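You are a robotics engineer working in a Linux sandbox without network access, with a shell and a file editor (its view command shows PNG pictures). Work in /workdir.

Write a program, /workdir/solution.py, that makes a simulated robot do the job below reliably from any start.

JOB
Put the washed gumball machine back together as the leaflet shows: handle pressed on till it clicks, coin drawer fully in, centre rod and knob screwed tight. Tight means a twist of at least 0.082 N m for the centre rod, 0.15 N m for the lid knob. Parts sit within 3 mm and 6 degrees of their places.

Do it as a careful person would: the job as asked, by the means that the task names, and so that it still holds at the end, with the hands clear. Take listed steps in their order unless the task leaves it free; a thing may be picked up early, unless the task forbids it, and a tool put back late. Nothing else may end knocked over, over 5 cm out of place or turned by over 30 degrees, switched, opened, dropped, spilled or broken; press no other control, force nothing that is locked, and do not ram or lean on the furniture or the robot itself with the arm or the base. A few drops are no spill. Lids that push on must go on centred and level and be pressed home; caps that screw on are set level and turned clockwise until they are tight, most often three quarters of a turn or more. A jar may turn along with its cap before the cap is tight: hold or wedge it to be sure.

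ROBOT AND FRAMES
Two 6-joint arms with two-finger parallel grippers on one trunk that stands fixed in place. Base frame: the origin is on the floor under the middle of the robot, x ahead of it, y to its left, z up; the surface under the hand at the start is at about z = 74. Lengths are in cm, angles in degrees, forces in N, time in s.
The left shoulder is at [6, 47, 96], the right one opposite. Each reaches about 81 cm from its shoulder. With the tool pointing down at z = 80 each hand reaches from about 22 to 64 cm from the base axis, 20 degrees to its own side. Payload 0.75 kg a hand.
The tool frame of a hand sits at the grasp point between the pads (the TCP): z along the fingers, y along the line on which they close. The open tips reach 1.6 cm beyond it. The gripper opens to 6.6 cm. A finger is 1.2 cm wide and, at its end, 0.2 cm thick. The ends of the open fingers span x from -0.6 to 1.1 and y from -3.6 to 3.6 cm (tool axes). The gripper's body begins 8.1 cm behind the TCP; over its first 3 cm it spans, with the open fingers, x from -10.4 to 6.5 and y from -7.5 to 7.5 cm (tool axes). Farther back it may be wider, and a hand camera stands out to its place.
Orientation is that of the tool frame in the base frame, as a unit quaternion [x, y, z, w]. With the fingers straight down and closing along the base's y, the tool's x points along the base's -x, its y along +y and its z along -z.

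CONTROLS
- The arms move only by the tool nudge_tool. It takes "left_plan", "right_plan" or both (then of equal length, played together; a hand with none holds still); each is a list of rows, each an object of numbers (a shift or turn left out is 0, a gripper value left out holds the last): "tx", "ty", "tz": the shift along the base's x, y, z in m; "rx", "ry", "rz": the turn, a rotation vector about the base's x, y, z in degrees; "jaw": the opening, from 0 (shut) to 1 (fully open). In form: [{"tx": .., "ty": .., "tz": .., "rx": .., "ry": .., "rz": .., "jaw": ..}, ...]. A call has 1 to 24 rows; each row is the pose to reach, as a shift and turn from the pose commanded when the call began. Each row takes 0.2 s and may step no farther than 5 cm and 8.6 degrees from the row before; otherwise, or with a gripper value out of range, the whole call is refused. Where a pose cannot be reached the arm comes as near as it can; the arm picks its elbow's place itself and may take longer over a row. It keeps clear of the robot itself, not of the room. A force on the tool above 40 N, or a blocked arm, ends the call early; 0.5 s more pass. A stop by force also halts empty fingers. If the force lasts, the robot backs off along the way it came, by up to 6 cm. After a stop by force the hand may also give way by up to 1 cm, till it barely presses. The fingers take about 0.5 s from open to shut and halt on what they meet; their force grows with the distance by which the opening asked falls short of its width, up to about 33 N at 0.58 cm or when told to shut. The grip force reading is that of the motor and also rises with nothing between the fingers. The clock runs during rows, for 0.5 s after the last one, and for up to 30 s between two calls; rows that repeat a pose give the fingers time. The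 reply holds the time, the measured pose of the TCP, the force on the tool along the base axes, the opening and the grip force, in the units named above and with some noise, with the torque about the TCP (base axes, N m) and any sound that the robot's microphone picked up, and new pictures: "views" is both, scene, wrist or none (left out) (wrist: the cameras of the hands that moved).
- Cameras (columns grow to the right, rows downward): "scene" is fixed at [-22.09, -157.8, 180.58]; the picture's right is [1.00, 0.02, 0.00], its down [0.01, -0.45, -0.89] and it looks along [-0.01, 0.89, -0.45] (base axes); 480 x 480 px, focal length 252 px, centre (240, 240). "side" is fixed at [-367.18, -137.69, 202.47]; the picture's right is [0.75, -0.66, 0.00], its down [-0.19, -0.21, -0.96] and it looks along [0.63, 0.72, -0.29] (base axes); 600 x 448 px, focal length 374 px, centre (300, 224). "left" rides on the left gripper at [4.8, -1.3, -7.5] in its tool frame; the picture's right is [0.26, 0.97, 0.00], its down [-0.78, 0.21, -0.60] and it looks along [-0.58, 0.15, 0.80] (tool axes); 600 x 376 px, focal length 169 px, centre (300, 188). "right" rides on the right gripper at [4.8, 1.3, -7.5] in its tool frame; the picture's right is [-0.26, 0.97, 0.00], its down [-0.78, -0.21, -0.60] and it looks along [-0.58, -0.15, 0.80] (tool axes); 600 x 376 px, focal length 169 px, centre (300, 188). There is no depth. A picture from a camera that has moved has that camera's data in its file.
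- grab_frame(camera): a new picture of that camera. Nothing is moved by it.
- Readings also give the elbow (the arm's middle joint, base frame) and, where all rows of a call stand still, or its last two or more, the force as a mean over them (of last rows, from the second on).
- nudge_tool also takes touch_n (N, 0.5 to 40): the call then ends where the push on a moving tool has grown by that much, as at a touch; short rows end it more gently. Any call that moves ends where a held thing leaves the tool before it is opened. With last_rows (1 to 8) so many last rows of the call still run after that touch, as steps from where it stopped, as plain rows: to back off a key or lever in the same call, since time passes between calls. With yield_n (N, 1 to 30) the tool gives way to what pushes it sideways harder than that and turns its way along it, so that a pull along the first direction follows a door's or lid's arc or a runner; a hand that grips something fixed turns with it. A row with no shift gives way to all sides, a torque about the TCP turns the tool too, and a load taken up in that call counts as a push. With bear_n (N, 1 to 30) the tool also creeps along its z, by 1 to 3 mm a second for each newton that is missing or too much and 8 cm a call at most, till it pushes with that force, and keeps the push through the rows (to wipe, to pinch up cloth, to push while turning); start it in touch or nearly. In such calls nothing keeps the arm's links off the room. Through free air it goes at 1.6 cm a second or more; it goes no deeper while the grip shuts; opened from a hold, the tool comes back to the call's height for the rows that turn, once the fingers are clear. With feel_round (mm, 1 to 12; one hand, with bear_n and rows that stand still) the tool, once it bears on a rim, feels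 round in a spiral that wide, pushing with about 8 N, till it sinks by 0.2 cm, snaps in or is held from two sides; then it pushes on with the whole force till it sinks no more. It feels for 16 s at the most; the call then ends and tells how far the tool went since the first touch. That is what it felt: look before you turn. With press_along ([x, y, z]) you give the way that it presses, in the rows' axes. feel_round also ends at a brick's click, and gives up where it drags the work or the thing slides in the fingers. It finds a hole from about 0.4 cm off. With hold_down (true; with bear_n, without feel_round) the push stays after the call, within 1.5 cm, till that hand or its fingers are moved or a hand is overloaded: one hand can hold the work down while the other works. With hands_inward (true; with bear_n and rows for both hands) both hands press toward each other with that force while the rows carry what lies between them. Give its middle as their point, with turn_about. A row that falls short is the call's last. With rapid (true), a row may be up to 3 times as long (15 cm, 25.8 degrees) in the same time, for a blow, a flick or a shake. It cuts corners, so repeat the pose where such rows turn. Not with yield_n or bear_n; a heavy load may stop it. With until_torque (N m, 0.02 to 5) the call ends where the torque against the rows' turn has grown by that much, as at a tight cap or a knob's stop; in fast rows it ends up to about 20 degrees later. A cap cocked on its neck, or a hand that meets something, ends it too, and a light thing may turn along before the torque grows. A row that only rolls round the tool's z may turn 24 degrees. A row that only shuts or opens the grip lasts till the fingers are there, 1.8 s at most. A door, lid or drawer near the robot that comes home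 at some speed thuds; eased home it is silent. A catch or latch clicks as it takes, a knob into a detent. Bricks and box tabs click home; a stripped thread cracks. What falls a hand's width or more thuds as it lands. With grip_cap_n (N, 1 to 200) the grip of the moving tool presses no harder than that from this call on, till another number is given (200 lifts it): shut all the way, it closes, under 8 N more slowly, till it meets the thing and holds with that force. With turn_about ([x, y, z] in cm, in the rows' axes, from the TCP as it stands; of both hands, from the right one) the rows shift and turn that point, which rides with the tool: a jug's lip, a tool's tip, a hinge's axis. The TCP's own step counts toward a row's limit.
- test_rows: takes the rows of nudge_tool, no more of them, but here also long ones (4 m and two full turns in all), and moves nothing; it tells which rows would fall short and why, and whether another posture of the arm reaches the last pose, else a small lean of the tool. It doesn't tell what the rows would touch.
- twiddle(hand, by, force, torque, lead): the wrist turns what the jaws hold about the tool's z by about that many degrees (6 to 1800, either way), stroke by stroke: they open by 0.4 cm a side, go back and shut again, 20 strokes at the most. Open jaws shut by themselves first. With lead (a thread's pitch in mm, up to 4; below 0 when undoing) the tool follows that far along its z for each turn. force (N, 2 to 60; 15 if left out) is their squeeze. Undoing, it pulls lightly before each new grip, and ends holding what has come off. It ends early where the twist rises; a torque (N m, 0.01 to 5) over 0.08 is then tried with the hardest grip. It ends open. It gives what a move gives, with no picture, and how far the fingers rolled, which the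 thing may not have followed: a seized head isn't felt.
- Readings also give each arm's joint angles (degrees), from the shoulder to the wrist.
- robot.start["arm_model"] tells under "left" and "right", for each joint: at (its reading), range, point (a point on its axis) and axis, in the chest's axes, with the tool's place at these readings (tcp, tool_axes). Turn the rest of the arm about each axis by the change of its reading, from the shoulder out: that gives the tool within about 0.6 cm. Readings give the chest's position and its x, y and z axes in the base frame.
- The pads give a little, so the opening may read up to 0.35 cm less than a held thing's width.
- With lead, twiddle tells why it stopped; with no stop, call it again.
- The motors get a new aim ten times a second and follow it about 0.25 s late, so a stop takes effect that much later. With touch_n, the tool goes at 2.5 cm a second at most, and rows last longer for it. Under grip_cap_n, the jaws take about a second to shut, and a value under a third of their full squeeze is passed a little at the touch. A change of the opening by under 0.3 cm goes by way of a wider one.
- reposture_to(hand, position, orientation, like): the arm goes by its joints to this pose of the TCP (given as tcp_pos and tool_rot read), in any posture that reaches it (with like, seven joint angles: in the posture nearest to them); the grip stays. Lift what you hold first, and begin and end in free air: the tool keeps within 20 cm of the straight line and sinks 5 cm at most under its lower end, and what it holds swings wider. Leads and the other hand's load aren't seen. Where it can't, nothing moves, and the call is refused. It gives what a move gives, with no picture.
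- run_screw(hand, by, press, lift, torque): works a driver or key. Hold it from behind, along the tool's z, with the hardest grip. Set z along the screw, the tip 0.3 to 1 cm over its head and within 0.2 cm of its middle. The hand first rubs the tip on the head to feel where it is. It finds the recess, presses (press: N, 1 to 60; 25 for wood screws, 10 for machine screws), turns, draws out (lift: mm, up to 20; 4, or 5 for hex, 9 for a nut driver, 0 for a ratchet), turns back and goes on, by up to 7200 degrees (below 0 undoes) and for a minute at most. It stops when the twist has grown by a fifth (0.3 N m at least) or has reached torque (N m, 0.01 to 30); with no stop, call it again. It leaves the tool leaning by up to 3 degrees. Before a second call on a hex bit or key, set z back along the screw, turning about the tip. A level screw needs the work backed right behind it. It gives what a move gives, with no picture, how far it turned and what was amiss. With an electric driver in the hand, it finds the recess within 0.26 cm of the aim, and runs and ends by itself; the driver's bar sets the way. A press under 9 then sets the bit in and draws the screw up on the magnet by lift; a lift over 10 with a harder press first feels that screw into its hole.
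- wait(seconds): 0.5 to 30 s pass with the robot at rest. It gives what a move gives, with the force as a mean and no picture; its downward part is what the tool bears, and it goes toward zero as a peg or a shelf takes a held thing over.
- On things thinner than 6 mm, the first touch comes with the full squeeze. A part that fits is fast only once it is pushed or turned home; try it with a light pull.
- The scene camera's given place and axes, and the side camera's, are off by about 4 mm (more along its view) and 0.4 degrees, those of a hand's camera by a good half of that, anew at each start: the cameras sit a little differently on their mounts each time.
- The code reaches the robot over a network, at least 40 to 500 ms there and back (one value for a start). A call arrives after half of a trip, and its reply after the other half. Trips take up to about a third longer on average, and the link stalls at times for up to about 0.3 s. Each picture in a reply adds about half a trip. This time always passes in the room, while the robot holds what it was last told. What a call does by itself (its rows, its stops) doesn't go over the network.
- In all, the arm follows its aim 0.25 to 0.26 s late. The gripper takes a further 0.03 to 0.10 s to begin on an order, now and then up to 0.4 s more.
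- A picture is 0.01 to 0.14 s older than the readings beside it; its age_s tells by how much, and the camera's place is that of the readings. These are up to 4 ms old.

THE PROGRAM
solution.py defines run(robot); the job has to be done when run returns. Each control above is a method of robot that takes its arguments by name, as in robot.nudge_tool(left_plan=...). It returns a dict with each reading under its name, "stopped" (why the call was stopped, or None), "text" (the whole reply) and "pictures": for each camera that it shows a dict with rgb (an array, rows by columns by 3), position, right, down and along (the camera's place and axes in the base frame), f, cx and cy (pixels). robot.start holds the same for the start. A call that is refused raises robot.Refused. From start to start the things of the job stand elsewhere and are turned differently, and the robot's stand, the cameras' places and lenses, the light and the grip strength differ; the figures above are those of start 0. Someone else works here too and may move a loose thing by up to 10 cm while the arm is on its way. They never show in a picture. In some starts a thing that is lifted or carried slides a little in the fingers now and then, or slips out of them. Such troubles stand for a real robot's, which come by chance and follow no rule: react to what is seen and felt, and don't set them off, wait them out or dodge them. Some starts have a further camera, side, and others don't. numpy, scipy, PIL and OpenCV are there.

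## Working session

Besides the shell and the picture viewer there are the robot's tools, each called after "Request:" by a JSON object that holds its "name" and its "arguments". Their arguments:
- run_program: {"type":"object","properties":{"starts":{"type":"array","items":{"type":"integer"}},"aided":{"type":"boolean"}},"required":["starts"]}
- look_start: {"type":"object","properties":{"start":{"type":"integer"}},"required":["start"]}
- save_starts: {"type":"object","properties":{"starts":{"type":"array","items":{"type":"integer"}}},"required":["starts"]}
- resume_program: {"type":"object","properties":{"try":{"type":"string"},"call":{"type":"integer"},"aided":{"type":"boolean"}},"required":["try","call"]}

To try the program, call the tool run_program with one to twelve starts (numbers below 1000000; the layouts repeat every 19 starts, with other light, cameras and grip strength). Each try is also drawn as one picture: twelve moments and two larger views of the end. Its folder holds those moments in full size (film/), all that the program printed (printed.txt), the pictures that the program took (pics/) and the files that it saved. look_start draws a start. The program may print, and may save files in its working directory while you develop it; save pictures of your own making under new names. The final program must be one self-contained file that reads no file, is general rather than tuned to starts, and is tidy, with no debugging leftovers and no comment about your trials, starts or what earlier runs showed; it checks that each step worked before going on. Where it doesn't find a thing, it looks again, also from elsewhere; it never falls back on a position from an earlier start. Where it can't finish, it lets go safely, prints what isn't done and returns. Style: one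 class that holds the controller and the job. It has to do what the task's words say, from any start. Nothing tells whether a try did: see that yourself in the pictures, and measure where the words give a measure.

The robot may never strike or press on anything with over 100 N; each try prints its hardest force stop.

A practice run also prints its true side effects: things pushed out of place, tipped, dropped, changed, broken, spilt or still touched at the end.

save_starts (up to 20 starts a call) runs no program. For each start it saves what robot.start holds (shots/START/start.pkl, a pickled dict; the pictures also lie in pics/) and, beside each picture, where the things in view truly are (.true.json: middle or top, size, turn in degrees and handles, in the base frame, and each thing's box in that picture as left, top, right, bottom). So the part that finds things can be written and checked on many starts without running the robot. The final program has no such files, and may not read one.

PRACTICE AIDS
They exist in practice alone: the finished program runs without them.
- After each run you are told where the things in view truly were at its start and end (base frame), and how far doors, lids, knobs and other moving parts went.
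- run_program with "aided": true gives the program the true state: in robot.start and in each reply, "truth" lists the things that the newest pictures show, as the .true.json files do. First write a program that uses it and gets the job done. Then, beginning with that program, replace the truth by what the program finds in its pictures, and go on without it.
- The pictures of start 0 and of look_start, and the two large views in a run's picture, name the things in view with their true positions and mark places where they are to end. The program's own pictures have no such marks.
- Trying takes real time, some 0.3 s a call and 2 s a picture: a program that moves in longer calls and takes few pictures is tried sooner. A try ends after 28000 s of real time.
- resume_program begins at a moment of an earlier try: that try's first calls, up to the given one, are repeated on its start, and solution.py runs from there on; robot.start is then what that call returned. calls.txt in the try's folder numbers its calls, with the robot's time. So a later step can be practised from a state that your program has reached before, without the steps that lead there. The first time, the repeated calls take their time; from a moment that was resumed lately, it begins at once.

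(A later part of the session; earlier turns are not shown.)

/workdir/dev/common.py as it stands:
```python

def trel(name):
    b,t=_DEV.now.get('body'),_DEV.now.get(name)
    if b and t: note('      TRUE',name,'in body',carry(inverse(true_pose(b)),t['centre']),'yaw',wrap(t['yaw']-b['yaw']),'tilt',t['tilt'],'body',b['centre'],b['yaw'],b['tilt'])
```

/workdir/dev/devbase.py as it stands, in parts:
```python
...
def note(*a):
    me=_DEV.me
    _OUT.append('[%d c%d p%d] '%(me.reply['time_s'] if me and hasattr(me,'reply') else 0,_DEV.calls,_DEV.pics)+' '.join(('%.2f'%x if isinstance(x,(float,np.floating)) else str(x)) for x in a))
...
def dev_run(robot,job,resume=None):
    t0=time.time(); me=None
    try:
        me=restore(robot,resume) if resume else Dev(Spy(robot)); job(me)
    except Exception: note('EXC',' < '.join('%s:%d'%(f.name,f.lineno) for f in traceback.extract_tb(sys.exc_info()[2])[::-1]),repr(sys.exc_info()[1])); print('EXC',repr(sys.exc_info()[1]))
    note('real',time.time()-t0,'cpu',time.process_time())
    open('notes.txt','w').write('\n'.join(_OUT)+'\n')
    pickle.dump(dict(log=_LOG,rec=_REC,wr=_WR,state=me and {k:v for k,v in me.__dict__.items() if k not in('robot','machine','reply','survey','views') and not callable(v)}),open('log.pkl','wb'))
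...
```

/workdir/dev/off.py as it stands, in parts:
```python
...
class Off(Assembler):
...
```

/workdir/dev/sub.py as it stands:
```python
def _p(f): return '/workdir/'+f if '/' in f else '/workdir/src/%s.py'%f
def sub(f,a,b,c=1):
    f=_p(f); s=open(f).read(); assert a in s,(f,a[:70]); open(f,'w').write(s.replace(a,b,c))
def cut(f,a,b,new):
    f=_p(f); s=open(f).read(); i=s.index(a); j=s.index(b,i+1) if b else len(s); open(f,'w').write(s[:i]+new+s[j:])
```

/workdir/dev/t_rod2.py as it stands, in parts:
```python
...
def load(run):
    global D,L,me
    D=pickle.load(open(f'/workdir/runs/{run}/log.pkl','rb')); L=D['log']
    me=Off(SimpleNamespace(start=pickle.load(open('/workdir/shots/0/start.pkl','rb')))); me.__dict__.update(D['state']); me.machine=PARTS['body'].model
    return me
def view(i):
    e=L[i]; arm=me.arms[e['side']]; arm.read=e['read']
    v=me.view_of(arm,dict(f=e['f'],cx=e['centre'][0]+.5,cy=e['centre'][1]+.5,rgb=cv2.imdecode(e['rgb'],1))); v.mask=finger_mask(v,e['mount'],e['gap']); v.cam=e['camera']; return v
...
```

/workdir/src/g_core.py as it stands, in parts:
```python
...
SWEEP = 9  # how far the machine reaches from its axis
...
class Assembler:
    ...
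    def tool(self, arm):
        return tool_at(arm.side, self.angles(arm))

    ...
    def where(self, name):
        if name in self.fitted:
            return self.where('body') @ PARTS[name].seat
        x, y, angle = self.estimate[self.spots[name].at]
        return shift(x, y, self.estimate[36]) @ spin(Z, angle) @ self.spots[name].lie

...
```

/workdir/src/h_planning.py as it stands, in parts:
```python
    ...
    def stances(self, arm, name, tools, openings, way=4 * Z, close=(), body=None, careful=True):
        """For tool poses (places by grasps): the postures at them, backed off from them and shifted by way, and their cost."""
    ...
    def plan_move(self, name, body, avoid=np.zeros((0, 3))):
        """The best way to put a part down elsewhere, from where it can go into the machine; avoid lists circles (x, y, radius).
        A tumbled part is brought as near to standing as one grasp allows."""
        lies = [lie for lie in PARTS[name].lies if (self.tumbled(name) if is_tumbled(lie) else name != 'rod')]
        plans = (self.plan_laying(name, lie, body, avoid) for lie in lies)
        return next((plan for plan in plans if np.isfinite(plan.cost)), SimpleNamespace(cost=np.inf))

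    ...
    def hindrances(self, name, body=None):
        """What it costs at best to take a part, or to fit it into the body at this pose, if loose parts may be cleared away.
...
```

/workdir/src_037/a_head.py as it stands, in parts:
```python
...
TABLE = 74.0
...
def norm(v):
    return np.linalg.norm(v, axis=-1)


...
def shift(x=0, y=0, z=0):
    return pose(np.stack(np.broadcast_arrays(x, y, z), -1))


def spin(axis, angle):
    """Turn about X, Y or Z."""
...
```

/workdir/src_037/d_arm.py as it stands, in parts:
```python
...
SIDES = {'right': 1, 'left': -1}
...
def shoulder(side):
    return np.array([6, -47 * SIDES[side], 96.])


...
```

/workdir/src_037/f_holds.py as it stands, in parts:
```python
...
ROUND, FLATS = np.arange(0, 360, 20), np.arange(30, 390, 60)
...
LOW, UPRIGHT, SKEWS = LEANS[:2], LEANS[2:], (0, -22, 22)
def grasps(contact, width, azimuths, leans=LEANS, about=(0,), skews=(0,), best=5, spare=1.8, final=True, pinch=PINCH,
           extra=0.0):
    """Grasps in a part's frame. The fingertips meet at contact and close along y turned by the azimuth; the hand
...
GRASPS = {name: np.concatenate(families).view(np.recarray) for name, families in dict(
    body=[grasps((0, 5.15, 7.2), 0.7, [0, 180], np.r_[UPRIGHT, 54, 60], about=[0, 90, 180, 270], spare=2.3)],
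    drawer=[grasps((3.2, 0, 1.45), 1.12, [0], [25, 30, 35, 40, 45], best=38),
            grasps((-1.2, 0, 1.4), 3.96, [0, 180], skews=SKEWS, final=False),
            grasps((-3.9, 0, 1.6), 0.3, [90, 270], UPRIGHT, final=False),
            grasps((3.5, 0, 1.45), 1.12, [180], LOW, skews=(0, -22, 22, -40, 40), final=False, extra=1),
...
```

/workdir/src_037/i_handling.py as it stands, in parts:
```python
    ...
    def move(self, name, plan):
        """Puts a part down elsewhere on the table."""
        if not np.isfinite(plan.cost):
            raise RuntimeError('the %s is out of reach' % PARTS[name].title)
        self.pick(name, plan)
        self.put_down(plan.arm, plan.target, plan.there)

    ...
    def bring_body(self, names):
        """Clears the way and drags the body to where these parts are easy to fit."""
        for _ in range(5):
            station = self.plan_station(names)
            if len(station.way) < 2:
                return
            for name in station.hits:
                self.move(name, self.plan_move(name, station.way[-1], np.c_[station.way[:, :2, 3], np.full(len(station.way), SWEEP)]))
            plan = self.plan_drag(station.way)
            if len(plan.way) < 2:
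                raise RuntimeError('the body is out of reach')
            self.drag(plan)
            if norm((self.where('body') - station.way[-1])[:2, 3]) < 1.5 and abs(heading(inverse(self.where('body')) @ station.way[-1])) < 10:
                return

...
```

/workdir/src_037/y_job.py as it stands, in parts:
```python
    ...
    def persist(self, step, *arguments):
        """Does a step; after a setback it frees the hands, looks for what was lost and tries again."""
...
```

```bash
cd /workdir; cat src/k_finding.py
```

```text
    # ------------------------------------------------------------ finding the parts

    def coverage(self, places):
        return sum((clearness(view, self.camera(view), places) for view in self.views), np.zeros(len(places)))

    def overlook(self, arm, places):
        """Takes a picture from above, from where it adds most to what was seen of these places on the table."""
        self.park(self.other(arm))
        x, y, z, azimuth, roll, lean = self.random.uniform((20, -55, 20, 0, 0, 0), (68, 55, 34, 360, 360, 40), (6000, 6)).T
        tools = shift(x, y, TABLE + z) @ spin(Z, azimuth) @ spin(Y, 180 + lean) @ spin(Z, roll)
        q = postures(arm.side, tools)[0]
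        tools, q = tools[leeway(q) > 6], q[leeway(q) > 6]
        gain = clearness(arm.lens, tools @ self.mount(arm), places) @ np.exp(-1.2 * self.coverage(places))
        cost = 0.25 * self.effort(arm, q) - 4 * np.log(gain + 1e-3)
        cost[self.clearance(arm, q, self.balls(arm, 0), self.obstacles())[1].min(1) < 4] = np.inf
        self.travel(arm, q[cost.argmin()], 0)
        self.views.append(self.picture(arm))

    def from_above(self, view, height=0.0, without=None):
        """Maps of a picture's tints at a height above the table, and of their weight, which is zero where known parts show."""
        camera = self.camera(view)
        if not hasattr(view, 'tints'):
            view.tints = tints(view, camera)
        cells = CELLS + Z * (height + self.estimate[36] - TABLE)
        uv = pixels(view, carry(inverse(camera), cells))
        covered = np.zeros_like(view.mask)
        for name in self.lying() + self.fitted * (without != 'body'):
            if name not in (without, 'globe', 'ring', *self.lost):
                covered |= silhouette(view, PARTS[name].model, inverse(camera) @ self.where(name))
        weight = clearness(view, camera, cells) ** 2 * np.isfinite(view.tints[0, 0, 0])
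        return np.nan_to_num(look_up(view.tints, uv)), weight * (look_up(covered, uv, cv2.INTER_NEAREST) == 0)

    def likely_places(self, name, within):
        """The places in a map at which the pictures look most like the part, with their likeness."""
        kind, match, other, seen = LOOKS[name], 0, 0, 0.03
        for view in self.views:
            tint, weight = self.from_above(view, kind.height, name)
            match += weight * np.exp(-0.5 * norm((tint - kind.tint) / kind.tolerance) ** 4)
            other += weight * (norm(tint / (0.6, 0.12, 0.12)) > 1)
            seen += weight
        match, other = match / seen, np.maximum((3 if PARTS[name].reach < 4 else 1) * match, other) / seen
        likeness = disc_mean(match, kind.radius, kind.hole) - disc_mean(other, PARTS[name].reach + 3, PARTS[name].reach + 0.8)
        if name == 'rod':
            likeness = bar_mean(match, 10)
        peaks = within & (likeness > 0.02) & (likeness >= cv2.dilate(likeness, round_kernel(6)))
        best = np.argsort(-likeness[peaks])[:4]
        return list(zip(CELLS[peaks][best], likeness[peaks][best]))

    def examine(self, name, place, lies):
        """Fits the part near a place in the clearest pictures, in these lies and turned every way. Gives the best and its fits."""
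        part, place = PARTS[name], np.r_[place[:2], TABLE]
        doubt = 1 if is_tumbled(lies[-1]) else 0.3 if name == 'rod' else 1.2 if name in ('body', 'globe', 'plate') else 0.7
        self.new_spot(name, pose(place), (doubt, doubt, 9), np.eye(4))
        near = place + np.outer([1, -1, 0, 0], X * part.reach) / 2 + np.outer([0, 0, 1, -1], Y * part.reach) / 2 + Z
        clear = np.array([clearness(view, self.camera(view), near).mean() for view in self.views])
        options = [SimpleNamespace(lie=lie, period=360 if is_tumbled(lie) else part.period or 1, angle=a, fits=[], evidence=0)
                   for lie in lies for a in np.arange(0, 360 if is_tumbled(lie) else part.period or 1, 30)]
        for view in [self.views[k] for k in np.argsort(-clear)[:3] if clear[k] > 0.25 * clear.max()]:
            (seen,), (unsure,) = self.foresee(self.arms[view.side], view.read[None], name)
            unsure, blockers = unsure + seen_from(seen, READING_NOISE), self.blockers(view, name, seen)
            for option in options:
                turned, odd = spin(Z, option.angle) @ option.lie, is_tumbled(option.lie)
                found = fit(view, self.model_of(name), seen @ turned, seen_from(turned, unsure + odd * WOBBLE * (4 if name == 'rod' else 1)), blockers)
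                if found.worth > -0.5:
                    option.angle += heading(inverse(seen) @ found.seen @ inverse(turned)) / (len(option.fits) + 1)
                    option.evidence += found.evidence - 0.04 * odd * found.weight
                    option.fits.append((view, found))
            ranked, options = sorted(options, key=lambda option: -option.evidence), []
            for option in ranked:
                if len(options) < 3 + 2 * len(lies) and all(
                        o.lie is not option.lie or abs(wrap(option.angle - o.angle, o.period)) > 12 for o in options):
                    options.append(option)
        best = options[0]
        best.worth = np.average([0] + [f.worth for _, f in best.fits], weights=[8] + [f.weight for _, f in best.fits])
        best.place = pose(place) @ spin(Z, best.angle) @ best.lie
        alone = name == 'rod' or all(o.evidence < 0.87 * best.evidence for o in options[1:])
        best.sure = best.worth > (0.45 if alone else 0.6 if len(lies) > 1 else 1)
        return best

    def identify(self, name, within):
        """Looks for a part in the pictures at hand and gives it a spot if it is there. Tells whether that is beyond doubt."""
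        old, results, lies = self.spots.get(name), [], PARTS[name].lies[:None if name in self.touched else 1]
        for other in self.lying():
            if other not in (name, *self.lost):
                within = within & ~around(self.middle(other), 0.6 * (PARTS[other].reach + PARTS[name].reach))
        places = self.likely_places(name, within)
        if old and within[around(self.middle(name), 1)].any() and all(norm(place - self.middle(name)) > 1.5 for place, _ in places):
            places.append((self.middle(name), 0.1))
        places = [(*found, lies[name == 'rod':]) for found in places]
        if name == 'rod' and 'rest' in self.spots:
            places.insert(0, (self.middle('rest'), 0.3, lies[:1]))
        for place, likeness, possible in places:
            bonus = 0.5 * min(likeness, 0.5)
            if possible and all(result.score < 0.8 + bonus for result in results):
                results.append(self.examine(name, place, possible))
                results[-1].score = results[-1].worth + bonus
        best = max(results, key=lambda result: result.score, default=None)
        if best is None or best.worth < 0.33:
            self.spots.pop(name, None)
            if old:
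                self.spots[name] = old
            return False
        self.new_spot(name, best.place, (2, 2, 12), best.lie)
        self.lost.discard(name)
        self.turn_evidence.pop(name, None)
        if PARTS[name].period == 360 and not is_tumbled(best.lie):
            self.turn_evidence[name] = np.array([12., 0, 0, 0])
        for view, found in best.fits:
            if convincing(found):
                self.record(view, name, found)
        return best.sure

    def survey(self):
        """Looks over the table and finds the parts; doubtful ones count as lost, to be looked for more closely."""
        for arm in self.arms.values():
            half = (np.abs(CELLS[..., 0] - 50) < 30) & (np.abs(CELLS[..., 1] + 28 * SIDES[arm.side]) < 34)
            for _ in range(6):
                self.overlook(arm, CELLS[::8, ::8][half[::8, ::8]])
        self.lost = {name for name in LOOKS if not self.identify(name, WORK_AREA)}

    def look_closely(self, name):
        """Tells from near views, taken from several sides, how a part lies that may have tumbled."""
        place, views = self.middle(name), []
        arm = min(self.arms.values(), key=lambda arm: norm(shoulder(arm.side) - place) + 99 * bool(arm.held))
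        self.park(self.other(arm))
        for _ in range(4):
            seen_sides = sum((unit((self.camera(view)[:3, 3] - place) * (1, 1, 0)) for view in views), 0.5 * Z)
            if self.look_at(arm, place + Z, -seen_sides if name != 'rod' else Z - seen_sides / 2):
                views.append(self.picture(arm))
        self.views = views or self.views
        self.identify(name, around(place, 3))
        if name == 'rod' and self.tumbled(name):
            self.find_ends()
        if name == 'knob':
            self.find_hole(arm)

    def find_ends(self):
        """The lying rod's long edges fit as well if it is shifted along itself or turned end for end; its ends decide."""
        model, flip, places, lead = PARTS['rod'].model, shift(z=6.775) @ spin(X, 180) @ shift(z=-6.775), [], 0
        for view in self.views:
            def evidence(seen):
                return judged(view, model, seen, NO_FACES).evidence

            (seen,), (doubt,) = self.foresee(self.arms[view.side], view.read[None], 'rod')
            doubt += self.wobble('rod')
            seen = max(fit(view, model, seen, doubt).seen @ shift(z=np.arange(-4, 4, 0.1)), key=evidence)
            for seen in (fit(view, model, seen, doubt).seen, fit(view, model, seen @ flip, seen_from(flip, doubt)).seen @ flip):
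                lead += evidence(seen @ flip) - evidence(seen)
                places.append(self.camera(view) @ seen)
        middles = carry(np.array(places), 7 * Z)
        place = places[norm(middles[:, None] - middles).sum(1).argmin()]
        self.new_spot('rod', place @ flip if lead > 0 else place, (0.3, 0.3, 2))

    def find_hole(self, arm):
        """The knob's outline hardly tells its ends apart; the dark hole in its underside does."""
        flip, lead, axis = shift(z=0.9) @ spin(Y, 180) @ shift(z=-0.9), 0, self.where('knob')[:3, 2]
        for side in (3, -3) if abs(axis[2]) < 0.5 else ():
            if self.look_at(arm, self.middle('knob') + Z, side * axis):
                self.views.append(self.picture(arm))
        for view, (sign, turned) in product(self.views, ((1, flip), (-1, np.eye(4)))):
            (seen,), (doubt,) = self.foresee(self.arms[view.side], view.read[None], 'knob')
            seen = fit(view, PARTS['knob'].model, seen @ turned, seen_from(turned, doubt + self.wobble('knob'))).seen
            facing, uv = unit(seen[:3, 3]) @ seen[:3, 2], pixels(view, carry(seen, np.array([arc(0.12, 0), arc(0.75, 0)])))
            if facing > 0.3 and not look_up(view.mask, uv, cv2.INTER_NEAREST).any():
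                middle, rim = look_up(view.image, uv).mean(-1) + 5
                lead += sign * facing * np.clip(np.log(np.percentile(rim, 20) / middle.mean()) - 0.2, -0.3, 0.4)
        if lead > 0:
            self.new_spot('knob', self.where('knob') @ flip, (0.3, 0.3, 6), nearest_lie('knob', self.where('knob') @ flip))

    def find(self, name):
        """Looks for a lost part: first near its last place, then ever more widely."""
        last = next((self.middle(known) for known in (name, 'rest')[:1 + (name == 'rod')] if known in self.spots), None)
        allowed = WORK_AREA & (sum(around(place, 5) for other, place in self.absences if other == name) < 2)
        if name in self.touched:
            allowed &= CELLS[..., 0] < self.backdrop[0, 3] + 1
        carried = name == self.under_way and name in self.homes
        if carried and norm(last - self.middle('body')) < SWEEP + 4 and allowed[around(last, 1)].any() and self.find_in_machine(name):
            return
        for radius in (8, 14, 14, 14, 24, 24, 24, 24) * (last is not None) + (200,) * 10:
            if name not in self.lost and radius > 14:
                break
            area = WORK_AREA & (last is None or around(last, radius))
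            places = CELLS[area][::1 + area.sum() // 300]
            least_seen = places[(self.coverage(places) + 0.01 * norm(places - places.mean(0))).argmin()]
            self.overlook(self.arms['left' if least_seen[1] > 0 else 'right'], places)
            if self.identify(name, allowed & (last is None or around(last, radius + 6))):
                break
        if name in self.lost and not (carried and self.find_in_machine(name)):
            self.absences = []
            raise RuntimeError('the %s is nowhere to be seen' % PARTS[name].title)
        if name in self.touched and len(PARTS[name].lies) > 1 and not self.in_machine(name):
            self.look_closely(name)
        if name == 'rest' and 'rod' in self.lying():
            self.lost.add('rod')

    def map_table(self):
        """Works out where things may be put down, and blocks off the other things that stand on the table."""
        bare, strange, seen = 0, 0, 0.003
        for view in self.views:
            tint, weight = self.from_above(view)
            bare += weight * looks_bare(tint)
            strange += weight * (norm(tint / (1.3, 0.5, 0.75)) > 1)
            seen += weight
        profile = bare[:, 90:-90].sum(1) / seen[:, 90:-90].sum(1)
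        edge = np.convolve(profile, np.repeat([1, -1], 8), 'same')[:60].argmax()
        zones = [np.any([around(self.where(name)[:3, 3], PARTS[name].reach + extra) for name in self.spots], 0) for extra in (1.5, 4)]
        free = cv2.morphologyEx(((bare > 0.5 * seen) | zones[0]).astype(np.uint8), cv2.MORPH_CLOSE, round_kernel(6))
        things = ((strange > 0.6 * seen) & ~zones[1]).astype(np.uint8)
        free[:edge + 1] = things[:edge + 3] = 0
        self.table_room = CELL * cv2.distanceTransform(free, cv2.DIST_L2, 5)
        self.backdrop, self.unknown = shift(max(self.where(name)[0, 3] for name in self.spots) + 9, 0, TABLE) @ spin(Y, 25), []
        things = cv2.morphologyEx(things, cv2.MORPH_OPEN, round_kernel(3))
        for height, cells in ((4, things), (10.5, cv2.erode(things, round_kernel(8)))):
            for i, j in product(range(0, cells.shape[0], 24), range(0, cells.shape[1], 24)):
                tile = CELLS[i:i + 24, j:j + 24][cells[i:i + 24, j:j + 24] > 0]
                if len(tile) > 8:
                    self.unknown.append(solid(*np.transpose([tile.min(0), tile.max(0)])[:2], (TABLE, TABLE + height)))

    def watch(self, view, but):
        """Notes the parts that are no longer at their places, where the picture shows bare table."""
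        camera, tint = self.camera(view), None
        for name in set(self.lying()) - self.lost - {but, 'rod'}:
            kind, place = LOOKS[name], self.where(name)
            points = carry(place, arc(max(0.6 * kind.radius, kind.hole + 0.7), kind.height, pieces=16))
            if not self.in_machine(name) and norm((place - camera)[:3, 3]) < 36 and (clearness(view, camera, points) > 0.25).mean() > 0.8:
                tint = tints(view, camera) if tint is None else tint
                if looks_bare(look_up(tint, pixels(view, carry(inverse(camera), points)))).mean() > 0.6 and self.measure(view, name) is None:
                    self.lost.add(name)
                    self.views = []

    def calibrate(self, arm):
        """Looks at the body from the postures that tell most about the arm's errors."""
        self.park(self.other(arm))
        done = []
        for _ in range(3):
            q = self.viewpoints(arm, carry(self.where('body'), 5 * Z), [19, 24, 32], [35, 50, 65, 80], margin=3)[0]
            q = q[self.random.permutation(len(q))[:120]]
            if not len(q):
                return
            seen, doubt = self.foresee(arm, self.readings_for(arm, q), 'body')
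            noise = np.array([seen_from(s, READING_NOISE) + spread(0.02, 0.1) for s in seen])
            gain = np.log(np.linalg.det(np.eye(6) + np.linalg.inv(noise) @ doubt))
            done.append(q[(self.effort(arm, q) - gain + 0.15 * norm(seen[:, :3, 3]) + sum(5 * (norm(q - d) < 40) for d in done)).argmin()])
            self.travel(arm, done[-1])
            self.sight(arm, 'body')
            for name in set(self.lying()) - self.lost - {'body'}:
                if norm((self.where(name) - self.camera(arm.view))[:3, 3]) < 28:
                    self.measure(arm.view, name)
```

```bash
cd /workdir; export OMP_NUM_THREADS=1; cat > dev/t_body.py <<'E'
exec(open('/workdir/dev/off.py').read())
me=Off(SimpleNamespace(start=pickle.load(open('/workdir/shots/0/start.pkl','rb')))); me.unknown=[]; me.backdrop=shift(90,0,TABLE)
for a in me.arms.values(): a.mount=np.eye(4)
def reach(G,label):
    out=[]
    for d in np.arange(66,88,2):
        b=shift(6+d*np.cos(.7),-47+d*np.sin(.7),74)@spin(Z,np.arange(0,360,7.5))
        q,c=me.stances(me.arms['right'],'body',b[:,None]@G.tool,G.opening,Z,careful=False)
        out.append('%3d'%(100*np.isfinite(c).any(1).mean()))
    print('%-14s'%label,*out)
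print(' '*14,*['%3d'%d for d in np.arange(66,88,2)])
A=[0,90,180,270]
for L,z,fw in ((10,7.2,0),(20,7.2,0),(30,7.2,0),(40,7.2,0),(40,7.9,0),(47,8.3,0),(47,7.8,1),(54,8.6,0),(54,8.3,1),(60,8.7,1),(60,7.2,0)):
    G=np.concatenate([grasps((s*fw*0,5.15,z),.7,[az],[L],about=A,spare=2.3) for s,az in((1,0),(-1,180))]).view(np.recarray)
    G.tool=G.tool@spin(Y,-L)@shift(x=fw)@spin(Y,L)
    reach(G,'%d %.1f %.1f'%(L,z,fw))
for L in (30,40,47): reach(grasps((0,0,7.6),1.42,ROUND,[L]),'boss %d'%L)
reach(GRASPS['body'],'now')
g=grasps((0,5.15,7.2),.7,[0],[40]); print(g.tool[0], g.tool[0]@spin(Y,-40)@shift(x=1)@spin(Y,40))
E
python3 dev/t_body.py; python3 - <<'E'
import glob,json
for n in range(19):
    for f in glob.glob('/workdir/shots/%d/pics/*scene*.true.json'%n)+glob.glob('/workdir/shots/%d/*scene*.true.json'%n):
        T=json.load(open(f)); T=T if isinstance(T,list) else T.get('things',T)
        d={t['name']:t for t in T}
        b=d.get('gumball machine body'); l=d.get('leaflet')
        if b: x,y,_=b['centre']; print(n,x,y,round(min(((x-6)**2+(y-s*47)**2)**.5 for s in(1,-1)),1),l and l['centre'])
E
```

```text
                66  68  70  72  74  76  78  80  82  84  86
10 7.2 0.0      50   0   0   0   0   0   0   0   0   0   0
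20 7.2 0.0     100  83   0   0   0   0   0   0   0   0   0
30 7.2 0.0     100 100 100   0   0   0   0   0   0   0   0
40 7.2 0.0     100 100 100 100  58   0   0   0   0   0   0
40 7.9 0.0     100 100 100 100  58   0   0   0   0   0   0
47 8.3 0.0     100 100 100 100 100  16   0   0   0   0   0
47 7.8 1.0     100 100 100 100  66   0   0   0   0   0   0
54 8.6 0.0      83  83  83  91 100  66   0   0   0   0   0
54 8.3 1.0      83  83  83  91 100  41   0   0   0   0   0
60 8.7 1.0      91  83  83  83  83  41   0   0   0   0   0
60 7.2 0.0     100  91  83  83  83  50   0   0   0   0   0
boss 30        100 100 100   0   0   0   0   0   0   0   0
boss 40        100 100 100 100   0   0   0   0   0   0   0
boss 47        100 100 100 100  87   0   0   0   0   0   0
now            100 100 100 100 100  66   0   0   0   0   0
[[-0.77  0.   -0.64  0.91]
 [ 0.    1.    0.    5.15]
 [ 0.64  0.   -0.77  7.74]
 [ 0.    0.    0.    1.  ]] [[-0.77  0.   -0.64 -0.09]
 [ 0.    1.    0.    5.15]
 [ 0.64  0.   -0.77  7.74]
 [ 0.    0.    0.    1.  ]]
0 43.9 -4.8 56.7 None
1 40.5 5.6 53.9 None
2 52.5 -7.6 60.9 None
3 58.3 -2.9 68.4 None
4 27.2 0.5 51.1 [78.4, 6.1, 87.3]
5 45.8 -15.0 51.1 None
6 47.1 -11.0 54.6 None
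7 64.7 -9.7 69.5 None
8 52.4 -10.8 58.9 None
9 51.8 -14.8 56.0 None
10 39.9 -12.9 48.1 None
11 43.6 -10.3 52.5 None
12 63.7 -18.8 64.2 None
13 46.5 -11.4 53.9 None
14 42.5 -9.7 52.2 None
15 52.9 -18.4 54.9 None
16 33.0 9.8 46.0 None
17 67.2 -11.8 70.6 None
18 63.0 -9.7 68.1 None
```

```bash
cd /workdir; python3 - <<'E'
exec(open('/workdir/dev/sub.py').read())
sub('f_holds',"""    body=[grasps((0, 5.15, 7.2), 0.7, [0, 180], np.r_[UPRIGHT, 54, 60], about=[0, 90, 180, 270], spare=2.3)],
""","""    body=[grasps((0, 5.15, height), 0.7, [0, 180], leans, about=[0, 90, 180, 270], spare=2.3)
          for height, leans in ((7.2, [-25, -10, 0, 10, 20]), (7.5, [-40, 30]), (7.9, [40]), (8.2, [47]), (8.5, [54]))],
""")
sub('i_handling',"""            for name in station.hits:
                self.move(name, self.plan_move(name, station.way[-1], np.c_[station.way[:, :2, 3], np.full(len(station.way), SWEEP)]))
""","""            _, hits, circles = self.hindrances('body')
            circles = np.r_[circles, np.c_[station.way[:, :2, 3], np.full(len(station.way), SWEEP)]]
            for name in dict.fromkeys(station.hits + hits):
                self.move(name, self.plan_move(name, station.way[-1], circles))
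""")
E
cat > dev/xb.py <<'E'
_G=GRASPS['body']
def job(me):
    me.persist(me.survey); me.persist(me.map_table)
    for arm in reversed(me.arms.values()): me.persist(me.calibrate,arm)
    far=min(norm((me.where('body')[:3,3]-shoulder(s))[:2]) for s in SIDES)
    lean=LEAN[int(me.robot.start['right_tcp_pos'][0]*100)%len(LEAN)]
    note('LEAN',lean,'far',far)
    drag=me.drag
    def once(plan):
        try: drag(plan)
        finally: GRASPS['body']=_G
    GRASPS['body']=_G[_G.lean>=lean]; me.drag=once
    me.persist(me.bring_body,['drawer'])
    print('lean',lean,me.where('body')[:2,3])
LEAN=[47,54,54]
def run(robot): dev_run(robot,job)
E
cat dev/mk.sh; dev/mk.sh xb
```

```text
#!/bin/bash
cd /workdir; cat src/[a-y]_*.py dev/devbase.py dev/common.py dev/$1.py > solution.py; python -c "import ast;ast.parse(open('solution.py').read())"
```

Request:
{"name": "run_program", "arguments": {"starts": [98,17,7,18,3,74], "aided": true}}

```text
start 98: the program ran to its end; ended at 296 s after 118 calls; force stops 0; side effects: none; picture: runs/039_start98/film.png
truly, at the start (base frame, cm): gumball machine body middle [58.3, -2.9, 78.5], turned 112.0 degrees; coin drawer middle [28.8, -11.1, 75.3], turned -115.0 degrees; gumball chute middle [45.0, 11.4, 75.7], turned -28.0 degrees; coin plate middle [28.5, 6.0, 74.8], turned 90.0 degrees; dispensing wheel middle [33.1, 16.6, 75.0], turned 86.0 degrees; baffle plate middle [49.2, -32.0, 74.7], turned 53.0 degrees; globe ring middle [60.1, 39.3, 74.8], turned 108.0 degrees; gumball globe middle [58.5, 16.1, 79.0], turned 136.0 degrees; globe lid middle [35.2, 34.7, 75.1], turned -46.0 degrees; turning handle middle [37.1, -13.6, 75.2], turned -69.0 degrees; centre rod middle [47.2, -18.8, 81.9], turned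 -100.0 degrees; lid knob middle [34.3, -26.8, 74.9], turned -132.0 degrees; rod rest middle [47.2, -18.8, 75.5], turned -100.0 degrees
truly, at the end (base frame, cm): gumball machine body middle [33.2, -6.3, 78.5], turned 59.0 degrees; coin drawer middle [47.4, 27.0, 75.3], turned -134.0 degrees; gumball chute middle [45.0, 11.4, 75.7], turned -28.0 degrees; coin plate middle [28.5, 6.0, 74.8], turned 90.0 degrees; dispensing wheel middle [33.1, 16.6, 75.0], turned 86.0 degrees; baffle plate middle [49.2, -32.0, 74.7], turned 53.0 degrees; globe ring middle [60.1, 39.3, 74.8], turned 108.0 degrees; gumball globe middle [58.5, 16.1, 79.0], turned 136.0 degrees; globe lid middle [35.2, 34.7, 75.1], turned -46.0 degrees; turning handle middle [37.1, -20.5, 75.2], turned -32.0 degrees; centre rod middle [47.2, -18.8, 81.9], turned -100.0 degrees; lid knob middle [34.3, -26.8, 74.9], turned -132.0 degrees; rod rest middle [47.2, -18.8, 75.5], turned -100.0 degrees
lean 54 [32.25 -6.38]

start 17: the program ran to its end; ended at 519 s after 215 calls; force stops 0; side effects: gum chute is still touched; picture: runs/039_start17/film.png
truly, at the start (base frame, cm): gumball machine body middle [67.2, -11.8, 78.5], turned 47.0 degrees; coin drawer middle [61.9, -47.8, 75.3], turned 180.0 degrees; gumball chute middle [52.5, -19.6, 75.7], turned 118.0 degrees; coin plate middle [34.3, -26.5, 74.8], turned -156.0 degrees; dispensing wheel middle [46.8, 5.7, 75.0], turned 75.0 degrees; baffle plate middle [48.0, -34.2, 74.7], turned 24.0 degrees; globe ring middle [54.1, 28.2, 74.8], turned 111.0 degrees; gumball globe middle [61.9, 8.9, 79.0], turned -103.0 degrees; globe lid middle [35.8, 22.0, 75.1], turned -46.0 degrees; turning handle middle [45.9, -18.3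, 75.2], turned 36.0 degrees; centre rod middle [61.2, -35.0, 81.9], turned -72.0 degrees; lid knob middle [32.9, -4.6, 74.9], turned 26.0 degrees; rod rest middle [61.2, -35.0, 75.5], turned -72.0 degrees
truly, at the end (base frame, cm): gumball machine body middle [66.3, -12.1, 78.5], turned 42.0 degrees; coin drawer middle [61.9, -47.8, 75.3], turned 180.0 degrees; gumball chute middle [47.2, -7.4, 92.4], turned 107.0 degrees; gumball globe middle [61.9, 8.9, 79.0], turned -103.0 degrees; centre rod middle [61.2, -35.0, 81.9], turned -72.0 degrees; rod rest middle [61.2, -35.0, 75.5], turned -72.0 degrees; folded teal t-shirt middle [42.1, 54.0, 77.1], turned -89.0 degrees; folded teal t-shirt middle [42.0, 53.2, 75.0], turned -91.0 degrees; leaflet middle [91.0, -12.6, 87.3], turned -96.0 degrees
T231 the chute slipped out of the fingers
T312 the right arm cannot change its posture
T357 the right arm cannot change its posture
T399 the right arm cannot change its posture
T399 the right arm cannot change its posture
T450 the right arm cannot change its posture
T485 the right arm cannot change its posture
T518 the right arm cannot change its posture
EXC RuntimeError('too many setbacks')

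start 7: the program ran to its end; ended at 468 s after 187 calls; force stops 0; side effects: none; picture: runs/039_start7/film.png
truly, at the start (base frame, cm): gumball machine body middle [64.7, -9.7, 78.5], turned 76.0 degrees; coin drawer middle [41.4, -18.8, 75.3], turned -89.0 degrees; gumball chute middle [46.7, -4.0, 75.7], turned 61.0 degrees; coin plate middle [38.2, 0.0, 74.8], turned 108.0 degrees; dispensing wheel middle [35.1, 15.4, 75.0], turned -178.0 degrees; baffle plate middle [69.3, -38.7, 74.7], turned 28.0 degrees; globe ring middle [61.9, 29.8, 74.8], turned -124.0 degrees; gumball globe middle [57.3, 9.2, 79.0], turned -166.0 degrees; globe lid middle [40.3, 31.4, 75.1], turned -34.0 degrees; turning handle middle [33.7, -19.0, 75.2], turned 156.0 degrees; centre rod middle [61.5, -22.5, 81.9], turned -75.0 degrees; lid knob middle [53.6, -16.3, 74.9], turned 85.0 degrees
truly, at the end (base frame, cm): gumball machine body middle [43.6, -3.8, 78.5], turned -90.0 degrees; coin drawer middle [41.4, -18.8, 75.3], turned -89.0 degrees; gumball chute middle [45.4, -34.3, 75.7], turned -171.0 degrees; coin plate middle [32.0, -32.5, 74.8], turned -107.0 degrees; dispensing wheel middle [35.1, 15.4, 75.0], turned -178.0 degrees; baffle plate middle [69.3, -38.7, 74.7], turned 28.0 degrees; globe ring middle [61.9, 29.8, 74.8], turned -124.0 degrees; gumball globe middle [57.3, 9.2, 79.0], turned -166.0 degrees; turning handle middle [33.7, -19.0, 75.2], turned 156.0 degrees; centre rod middle [61.6, -22.5, 81.9], turned -74.0 degrees; lid knob middle [52.7, -42.1, 74.9], turned 98.0 degrees; rod rest middle [61.5, -22.5, 75.5], turned -75.0 degrees; folded teal t-shirt middle [42.1, 59.0, 77.1], turned -89.0 degrees
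T284 the body slipped out of the fingers
lean 54 [44.34 -4.28]

start 18: the program ran to its end; ended at 293 s after 118 calls; force stops 0; side effects: none; picture: runs/039_start18/film.png
truly, at the start (base frame, cm): gumball machine body middle [63.0, -9.7, 78.5], turned 97.0 degrees; coin drawer middle [49.4, -14.4, 75.3], turned -62.0 degrees; gumball chute middle [65.8, 35.5, 75.7], turned 163.0 degrees; coin plate middle [40.8, -18.8, 74.8], turned -93.0 degrees; dispensing wheel middle [39.3, 12.2, 75.0], turned -115.0 degrees; baffle plate middle [61.5, -40.8, 74.7], turned -27.0 degrees; globe ring middle [50.6, 37.8, 74.8], turned -37.0 degrees; gumball globe middle [60.3, 12.3, 79.0], turned -17.0 degrees; globe lid middle [34.3, 32.3, 75.1], turned -179.0 degrees; turning handle middle [37.0, -36.6, 75.2], turned 102.0 degrees; centre rod middle [52.8, -26.8, 81.9], turned -114.0 degrees; lid knob middle [47.1, 0.6, 74.9], turned 131.0 degrees; rod rest middle [52.8, -26.8, 75.5], turned -114.0 degrees
truly, at the end (base frame, cm): gumball machine body middle [34.6, -7.8, 78.5], turned 50.0 degrees; coin drawer middle [31.0, -25.6, 75.3], turned 133.0 degrees; dispensing wheel middle [39.3, 12.2, 75.0], turned -115.0 degrees; baffle plate middle [61.5, -40.8, 74.7], turned -27.0 degrees; globe ring middle [50.6, 37.8, 74.8], turned -37.0 degrees; gumball globe middle [60.3, 12.3, 79.0], turned -17.0 degrees; globe lid middle [34.3, 32.3, 75.1], turned -179.0 degrees; lid knob middle [47.1, 0.6, 74.9], turned 131.0 degrees
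lean 47 [33.82 -7.48]

start 3: the program ran to its end; ended at 240 s after 81 calls; force stops 0; side effects: gum rod is still touched; picture: runs/039_start3/film.png
truly, at the start (base frame, cm): gumball machine body middle [58.3, -2.9, 78.5], turned 112.0 degrees; coin drawer middle [28.8, -11.1, 75.3], turned -115.0 degrees; gumball chute middle [45.0, 11.5, 75.7], turned -28.0 degrees; coin plate middle [28.5, 6.0, 74.8], turned 90.0 degrees; dispensing wheel middle [33.1, 16.6, 75.0], turned 86.0 degrees; baffle plate middle [49.2, -32.0, 74.7], turned 53.0 degrees; globe ring middle [60.1, 39.3, 74.8], turned 108.0 degrees; gumball globe middle [58.5, 16.1, 79.0], turned 136.0 degrees; globe lid middle [35.2, 34.7, 75.1], turned -46.0 degrees; turning handle middle [37.1, -13.6, 75.2], turned -69.0 degrees; centre rod middle [47.2, -18.8, 81.9], turned -100.0 degrees; lid knob middle [34.3, -26.8, 74.9], turned -132.0 degrees; rod rest middle [47.2, -18.8, 75.5], turned -100.0 degrees
truly, at the end (base frame, cm): gumball machine body middle [51.2, -5.9, 78.5], turned -179.0 degrees; coin drawer middle [28.8, -11.1, 75.3], turned -115.0 degrees; gumball chute middle [45.0, 11.5, 75.7], turned -28.0 degrees; coin plate middle [28.5, 6.0, 74.8], turned 90.0 degrees; dispensing wheel middle [33.1, 16.6, 75.0], turned 86.0 degrees; baffle plate middle [49.2, -32.0, 74.7], turned 53.0 degrees; globe ring middle [60.1, 39.3, 74.8], turned 108.0 degrees; gumball globe middle [58.5, 16.1, 79.0], turned 136.0 degrees; globe lid middle [35.2, 34.7, 75.1], turned -46.0 degrees; rod rest middle [47.2, -18.8, 75.5], turned -100.0 degrees; leaflet middle [83.8, 6.1, 87.3], turned -82.0 degrees
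lean 54 [50.88 -6.46]

start 74: the program ran to its end; ended at 589 s after 247 calls; force stops 1, the hardest at 40 N; side effects: none; picture: runs/039_start74/film.png
truly, at the start (base frame, cm): gumball machine body middle [67.2, -11.7, 78.5], turned 47.0 degrees; coin drawer middle [61.9, -47.7, 75.3], turned 180.0 degrees; gumball chute middle [52.5, -19.6, 75.7], turned 118.0 degrees; coin plate middle [34.4, -26.5, 74.8], turned -156.0 degrees; dispensing wheel middle [46.8, 5.7, 75.0], turned 75.0 degrees; baffle plate middle [48.0, -34.2, 74.7], turned 24.0 degrees; globe ring middle [54.1, 28.2, 74.8], turned 111.0 degrees; gumball globe middle [61.9, 8.9, 79.0], turned -103.0 degrees; globe lid middle [35.8, 22.0, 75.1], turned -46.0 degrees; turning handle middle [45.9, -18.3, 75.2], turned 36.0 degrees; centre rod middle [61.2, -35.0, 81.9], turned -72.0 degrees; lid knob middle [32.9, -4.6, 74.9], turned 26.0 degrees; rod rest middle [61.2, -35.0, 75.5], turned -72.0 degrees
truly, at the end (base frame, cm): gumball machine body middle [46.2, -7.2, 78.5], turned -86.0 degrees; coin drawer middle [61.9, -47.7, 75.3], turned 180.0 degrees; gumball chute middle [32.7, -40.9, 75.7], turned 155.0 degrees; coin plate middle [34.4, -26.5, 74.8], turned -156.0 degrees; dispensing wheel middle [46.8, 5.7, 75.0], turned 75.0 degrees; baffle plate middle [48.0, -34.2, 74.7], turned 24.0 degrees; globe ring middle [54.1, 28.2, 74.8], turned 111.0 degrees; gumball globe middle [61.9, 8.9, 79.0], turned -103.0 degrees; globe lid middle [35.8, 22.0, 75.1], turned -46.0 degrees; turning handle middle [45.9, -18.3, 75.2], turned 36.0 degrees; centre rod middle [61.2, -35.0, 81.9], turned -72.0 degrees; lid knob middle [32.9, -4.6, 74.9], turned 26.0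 degrees; rod rest middle [61.2, -35.0, 75.5], turned -72.0 degrees; folded teal t-shirt middle [42.1, 54.0, 77.1], turned -89.0 degrees; folded teal t-shirt middle [42.0, 53.2, 75.0], turned -91.0 degrees
T221 the body was missed
T322 the body was missed
T400 the body was missed
T483 the body was missed
lean 54 [46.   -7.19]
```

```bash
cd /workdir; for r in 98 17 7 18 3 74; do echo == $r; grep -v -E "head pan|   fit |offset|examine|identify|truth " runs/039_start$r/notes.txt | cut -c1-200 | sed -n '/LEAN/,$p' | head -60; done
```

```text
== 98
[148 c47 p18] LEAN 54 far 67.46
[148 c47 p18] MOVE drawer 5.86 [46.85 26.77] up [0. 0. 1.]
[148 c47 p18]   take drawer left lean -10.00 cost 5.86
[184 c57 p20]     gap 0.21 of 0.30
[202 c67 p23] MOVE handle 16.98 [ 36.57 -20.6 ] up [0. 0. 1.]
[202 c67 p23]   take handle right lean 0.00 cost 16.98
[226 c79 p25]     gap 0.97 of 1.08
[242 c89 p28] DRAG left [31. -7.] 52.09 5.35
[242 c89 p28]   take body left lean 54.00 cost 5.35
[270 c103 p30]     gap 0.72 of 0.70
[295 c118 p36]   now [32.25 -6.38] 58.48
[295 c118 p36] real 312.62 cpu 77.01
== 17
[168 c50 p18] LEAN 54 far 69.81
[168 c50 p18] DRAG right [ 65.51 -11.5 ] 37.07 25.83
[168 c50 p18]   take body right lean 54.00 cost 25.83
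[195 c61 p20]     gap 0.82 of 0.70
[204 c67 p22]   now [ 65.3  -12.01] 42.07
[204 c67 p22] MOVE chute 2.09 [ 34.42 -43.8 ] up [0. 0. 1.]
[204 c67 p22]   take chute right lean 10.00 cost 2.09
[224 c74 p24]     gap 0.34 of 0.38
[227 c77 p25]   <nudge_tool> stopped in row 13 (right hand): the held thing left the tool; the commanded pose is now the measured one
[231 c77 p25]   gaps [0.02, 0.02]
[231 c77 p25] TROUBLE the chute slipped out of the fingers lose < lose < lose_hold < command < send
[237 c81 p25] FIND chute
[275 c93 p30]   found [ 41.9  -36.87  75.22] 112.98
[275 c93 p30] MOVE chute 19.75 [41.1  -7.24] up [0. 0. 1.]
[275 c93 p30]   take chute right lean 35.00 cost 19.75
[306 c101 p32]     gap 3.12 of 3.10
[312 c105 p33] TROUBLE the right arm cannot change its posture reposture < travel < put_down < move < move
[327 c113 p35] FIND body
[336 c116 p36]   found [ 65.43 -11.98  73.72] 42.33
[336 c116 p36] MOVE chute 19.81 [50.77 -6.13] up [0. 0. 1.]
[336 c116 p36]   take chute right lean 35.00 cost 19.81
[350 c123 p38]     gap 3.11 of 3.10
[357 c127 p39] TROUBLE the right arm cannot change its posture reposture < travel < put_down < move < move
[373 c135 p41] MOVE chute 19.61 [28.77  3.56] up [0. 0. 1.]
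[373 c135 p41]   take chute right lean 35.00 cost 19.61
[389 c146 p43]     gap 3.14 of 3.10
[399 c151 p44] TROUBLE the right arm cannot change its posture reposture < travel < put_down < move < move
[399 c152 p44] TROUBLE the right arm cannot change its posture reposture < travel < put_down < free_hand < persist
[418 c161 p46] FIND body
[425 c164 p47]   found [ 65.41 -12.06  73.72] 42.14
[425 c164 p47] MOVE chute 19.75 [30.56  1.45] up [0. 0. 1.]
[425 c164 p47]   take chute right lean 35.00 cost 19.75
[440 c171 p49]     gap 3.13 of 3.10
[450 c176 p50] TROUBLE the right arm cannot change its posture reposture < travel < put_down < move < move
[467 c185 p52] MOVE chute 19.71 [44.8  -6.72] up [0. 0. 1.]
[467 c185 p52]   take chute right lean 35.00 cost 19.71
[478 c192 p54]     gap 3.11 of 3.10
[485 c196 p55] TROUBLE the right arm cannot change its posture reposture < travel < put_down < move < move
[499 c204 p57] MOVE chute 19.68 [31.04  4.71] up [0. 0. 1.]
[499 c204 p57]   take chute right lean 35.00 cost 19.68
[510 c211 p59]     gap 3.10 of 3.10
[518 c215 p60] TROUBLE the right arm cannot change its posture reposture < travel < put_down < move < move
[518 c215 p60] EXC persist:2482 < job:2642 < dev_run:2618 RuntimeError('too many setbacks')
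[518 c215 p60] real 446.50 cpu 122.16
== 7
[162 c49 p19] LEAN 54 far 69.07
[162 c49 p19] MOVE plate 3.58 [ 31.9 -32.8] up [0. 0. 1.]
[162 c49 p19]   take plate right lean 10.00 cost 3.58
[191 c60 p21]     gap 2.93 of 3.00
[217 c71 p24] MOVE chute 4.42 [ 45.06 -34.84] up [0. 0. 1.]
[217 c71 p24]   take chute right lean 20.00 cost 4.42
[233 c78 p26]     gap 0.27 of 0.38
[255 c89 p29] DRAG right [50.44 -6.28] 48.14 13.75
[255 c89 p29]   take body right lean 54.00 cost 13.75
[279 c101 p31]     gap 0.55 of 0.70
[281 c104 p32]   <nudge_tool> stopped in row 8 (right hand): the held thing left the tool; the commanded pose is now the measured one
[284 c104 p32]   gaps [0.0, 0.0]
[284 c104 p32] TROUBLE the body slipped out of the fingers lose < lose < lose_hold < command < send
[291 c108 p32] FIND body
[299 c111 p33]   found [ 60.76 -11.22  73.49] 62.85
[299 c111 p33] MOVE knob 6.51 [ 52.01 -42.81] up [0. 0. 1.]
[299 c111 p33]   take knob right lean 20.00 cost 6.51
[326 c120 p35]     gap 2.49 of 2.56
[345 c130 p38] DRAG right [ 60.16 -11.08] 51.47 20.52
[345 c130 p38]   take body right lean 30.00 cost 20.52
[360 c138 p40]     gap 0.83 of 0.70
[372 c145 p42]   now [ 60.24 -11.55] 44.50
[372 c145 p42] DRAG right [54.9  -9.84] -56.75 19.65
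[372 c145 p42]   take body right lean -25.00 cost 19.65
[402 c157 p44]     gap 0.74 of 0.70
[427 c168 p47]   now [ 55.4  -10.52] -57.18
[427 c168 p47] DRAG right [43.5 -3.5] -87.18 2.23
[427 c168 p47]   take body right lean -25.00 cost 2.23
[448 c176 p49]     gap 0.73 of 0.70
[467 c187 p53]   now [44.34 -4.28] -90.99
[467 c187 p53] real 430.05 cpu 111.57
== 18
[160 c52 p18] LEAN 47 far 67.27
[160 c52 p18] MOVE drawer 18.16 [ 30.49 -25.58] up [0. 0. 1.]
[160 c52 p18]   take drawer right lean 20.00 cost 18.16
[188 c62 p20]     gap 0.17 of 0.30
[211 c73 p23] DRAG right [34.75 -7.13] 68.14 7.02
[211 c73 p23]   take body right lean 47.00 cost 7.02
[233 c85 p25]     gap 0.85 of 0.70
[258 c100 p31]   now [35.54 -7.73] 68.37
[258 c100 p31] DRAG right [33.5 -7. ] 53.37 0.10
[258 c100 p31]   take body right lean 0.00 cost 0.10
[281 c111 p33]     gap 0.67 of 0.70
[292 c118 p35]   now [33.82 -7.48] 49.83
[292 c118 p35] real 323.37 cpu 83.68
== 3
[160 c47 p18] LEAN 54 far 67.68
[160 c47 p18] DRAG right [56.52 -3.72] 123.53 22.90
[160 c47 p18]   take body right lean 54.00 cost 22.90
[187 c58 p20]     gap 0.59 of 0.70
[196 c64 p22]   now [56.1  -3.42] 121.40
[196 c64 p22] DRAG right [51. -7.] -178.60 4.71
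[196 c64 p22]   take body right lean -40.00 cost 4.71
[219 c71 p24]     gap 0.82 of 0.70
[239 c81 p28]   now [50.88 -6.46] -178.98
[239 c81 p28] real 280.84 cpu 77.10
== 74
[151 c48 p18] LEAN 54 far 69.93
[151 c48 p18] DRAG right [ 65.63 -11.48] 37.23 25.77
[151 c48 p18]   take body right lean 54.00 cost 25.77
[182 c60 p20]     gap 0.85 of 0.70
[191 c66 p22]   now [ 65.51 -11.73] 41.88
[191 c66 p22] DRAG right [51.33 -7.79] -58.12 14.80
[191 c66 p22]   take body right lean -40.00 cost 14.80
[221 c78 p24]   gaps [1.56, 0.0]
[221 c78 p24] TROUBLE the body was missed lose < lose < take < take < drag
[226 c81 p24] FIND body
[234 c84 p25]   found [ 65.52 -11.72  73.63] 41.67
[234 c84 p25] DRAG right [ 64.8  -11.54] 31.67 24.19
[234 c84 p25]   take body right lean 40.00 cost 24.19
[253 c90 p27]     gap 0.82 of 0.70
[263 c97 p29]   now [ 65.2  -11.88] 37.16
[263 c97 p29] MOVE chute 2.26 [ 32.08 -41.09] up [0. 0. 1.]
[263 c97 p29]   take chute right lean 10.00 cost 2.26
[285 c105 p31]     gap 0.31 of 0.38
[303 c115 p34] DRAG right [ 57.16 -10.07] -51.73 24.77
[303 c115 p34]   take body right lean -40.00 cost 24.77
[322 c126 p36]   gaps [1.55, 0.0]
[322 c126 p36] TROUBLE the body was missed lose < lose < take < take < drag
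[327 c129 p36] FIND body
[334 c132 p37]   found [ 64.7  -11.95  73.69] 41.99
[334 c132 p37] DRAG right [ 63.97 -11.78] 32.68 23.17
[334 c132 p37]   take body right lean 40.00 cost 23.17
[361 c143 p39]     gap 0.82 of 0.70
[371 c150 p41]   now [ 64.38 -12.39] 37.52
[371 c150 p41] DRAG right [ 56.65 -10.39] -51.37 21.40
[371 c150 p41]   take body right lean -40.00 cost 21.40
[400 c162 p43]   gaps [1.55, 0.0]
[400 c162 p43] TROUBLE the body was missed lose < lose < take < take < drag
[405 c165 p43] FIND body
[410 c167 p44]   found [ 64.06 -12.34  73.69] 41.63
[410 c167 p44] DRAG right [ 63.33 -12.15] 31.98 22.60
[410 c167 p44]   take body right lean 40.00 cost 22.60
[443 c179 p46]     gap 0.82 of 0.70
[454 c186 p48]   now [ 63.59 -12.63] 37.10
[454 c186 p48] DRAG right [ 57.13 -10.82] -49.69 21.09
[454 c186 p48]   take body right lean -40.00 cost 21.09
[483 c198 p50]   gaps [1.59, 0.0]
[483 c198 p50] TROUBLE the body was missed lose < lose < take < take < drag
[488 c201 p50] FIND body
[493 c203 p51]   found [ 63.62 -12.7   73.71] 36.97
[493 c203 p51] DRAG right [ 57.15 -10.87] -49.82 21.12
[493 c203 p51]   take body right lean -40.00 cost 21.12
[521 c214 p53]     gap 0.79 of 0.70
[542 c224 p55]   <nudge_tool> stopped in row 4 (right hand): the force on the tool passed its limit at 40 N ; the commanded pose is now the measured one
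[543 c225 p56]   now [ 57.8 -11.6] -51.93
[543 c225 p56] DRAG right [46. -7.] -81.93 2.69
[543 c225 p56]   take body right lean -25.00 cost 2.69
[569 c236 p58]     gap 0.76 of 0.70
[588 c247 p62]   now [46.   -7.19] -85.28
[588 c247 p62] real 476.10 cpu 137.83
```

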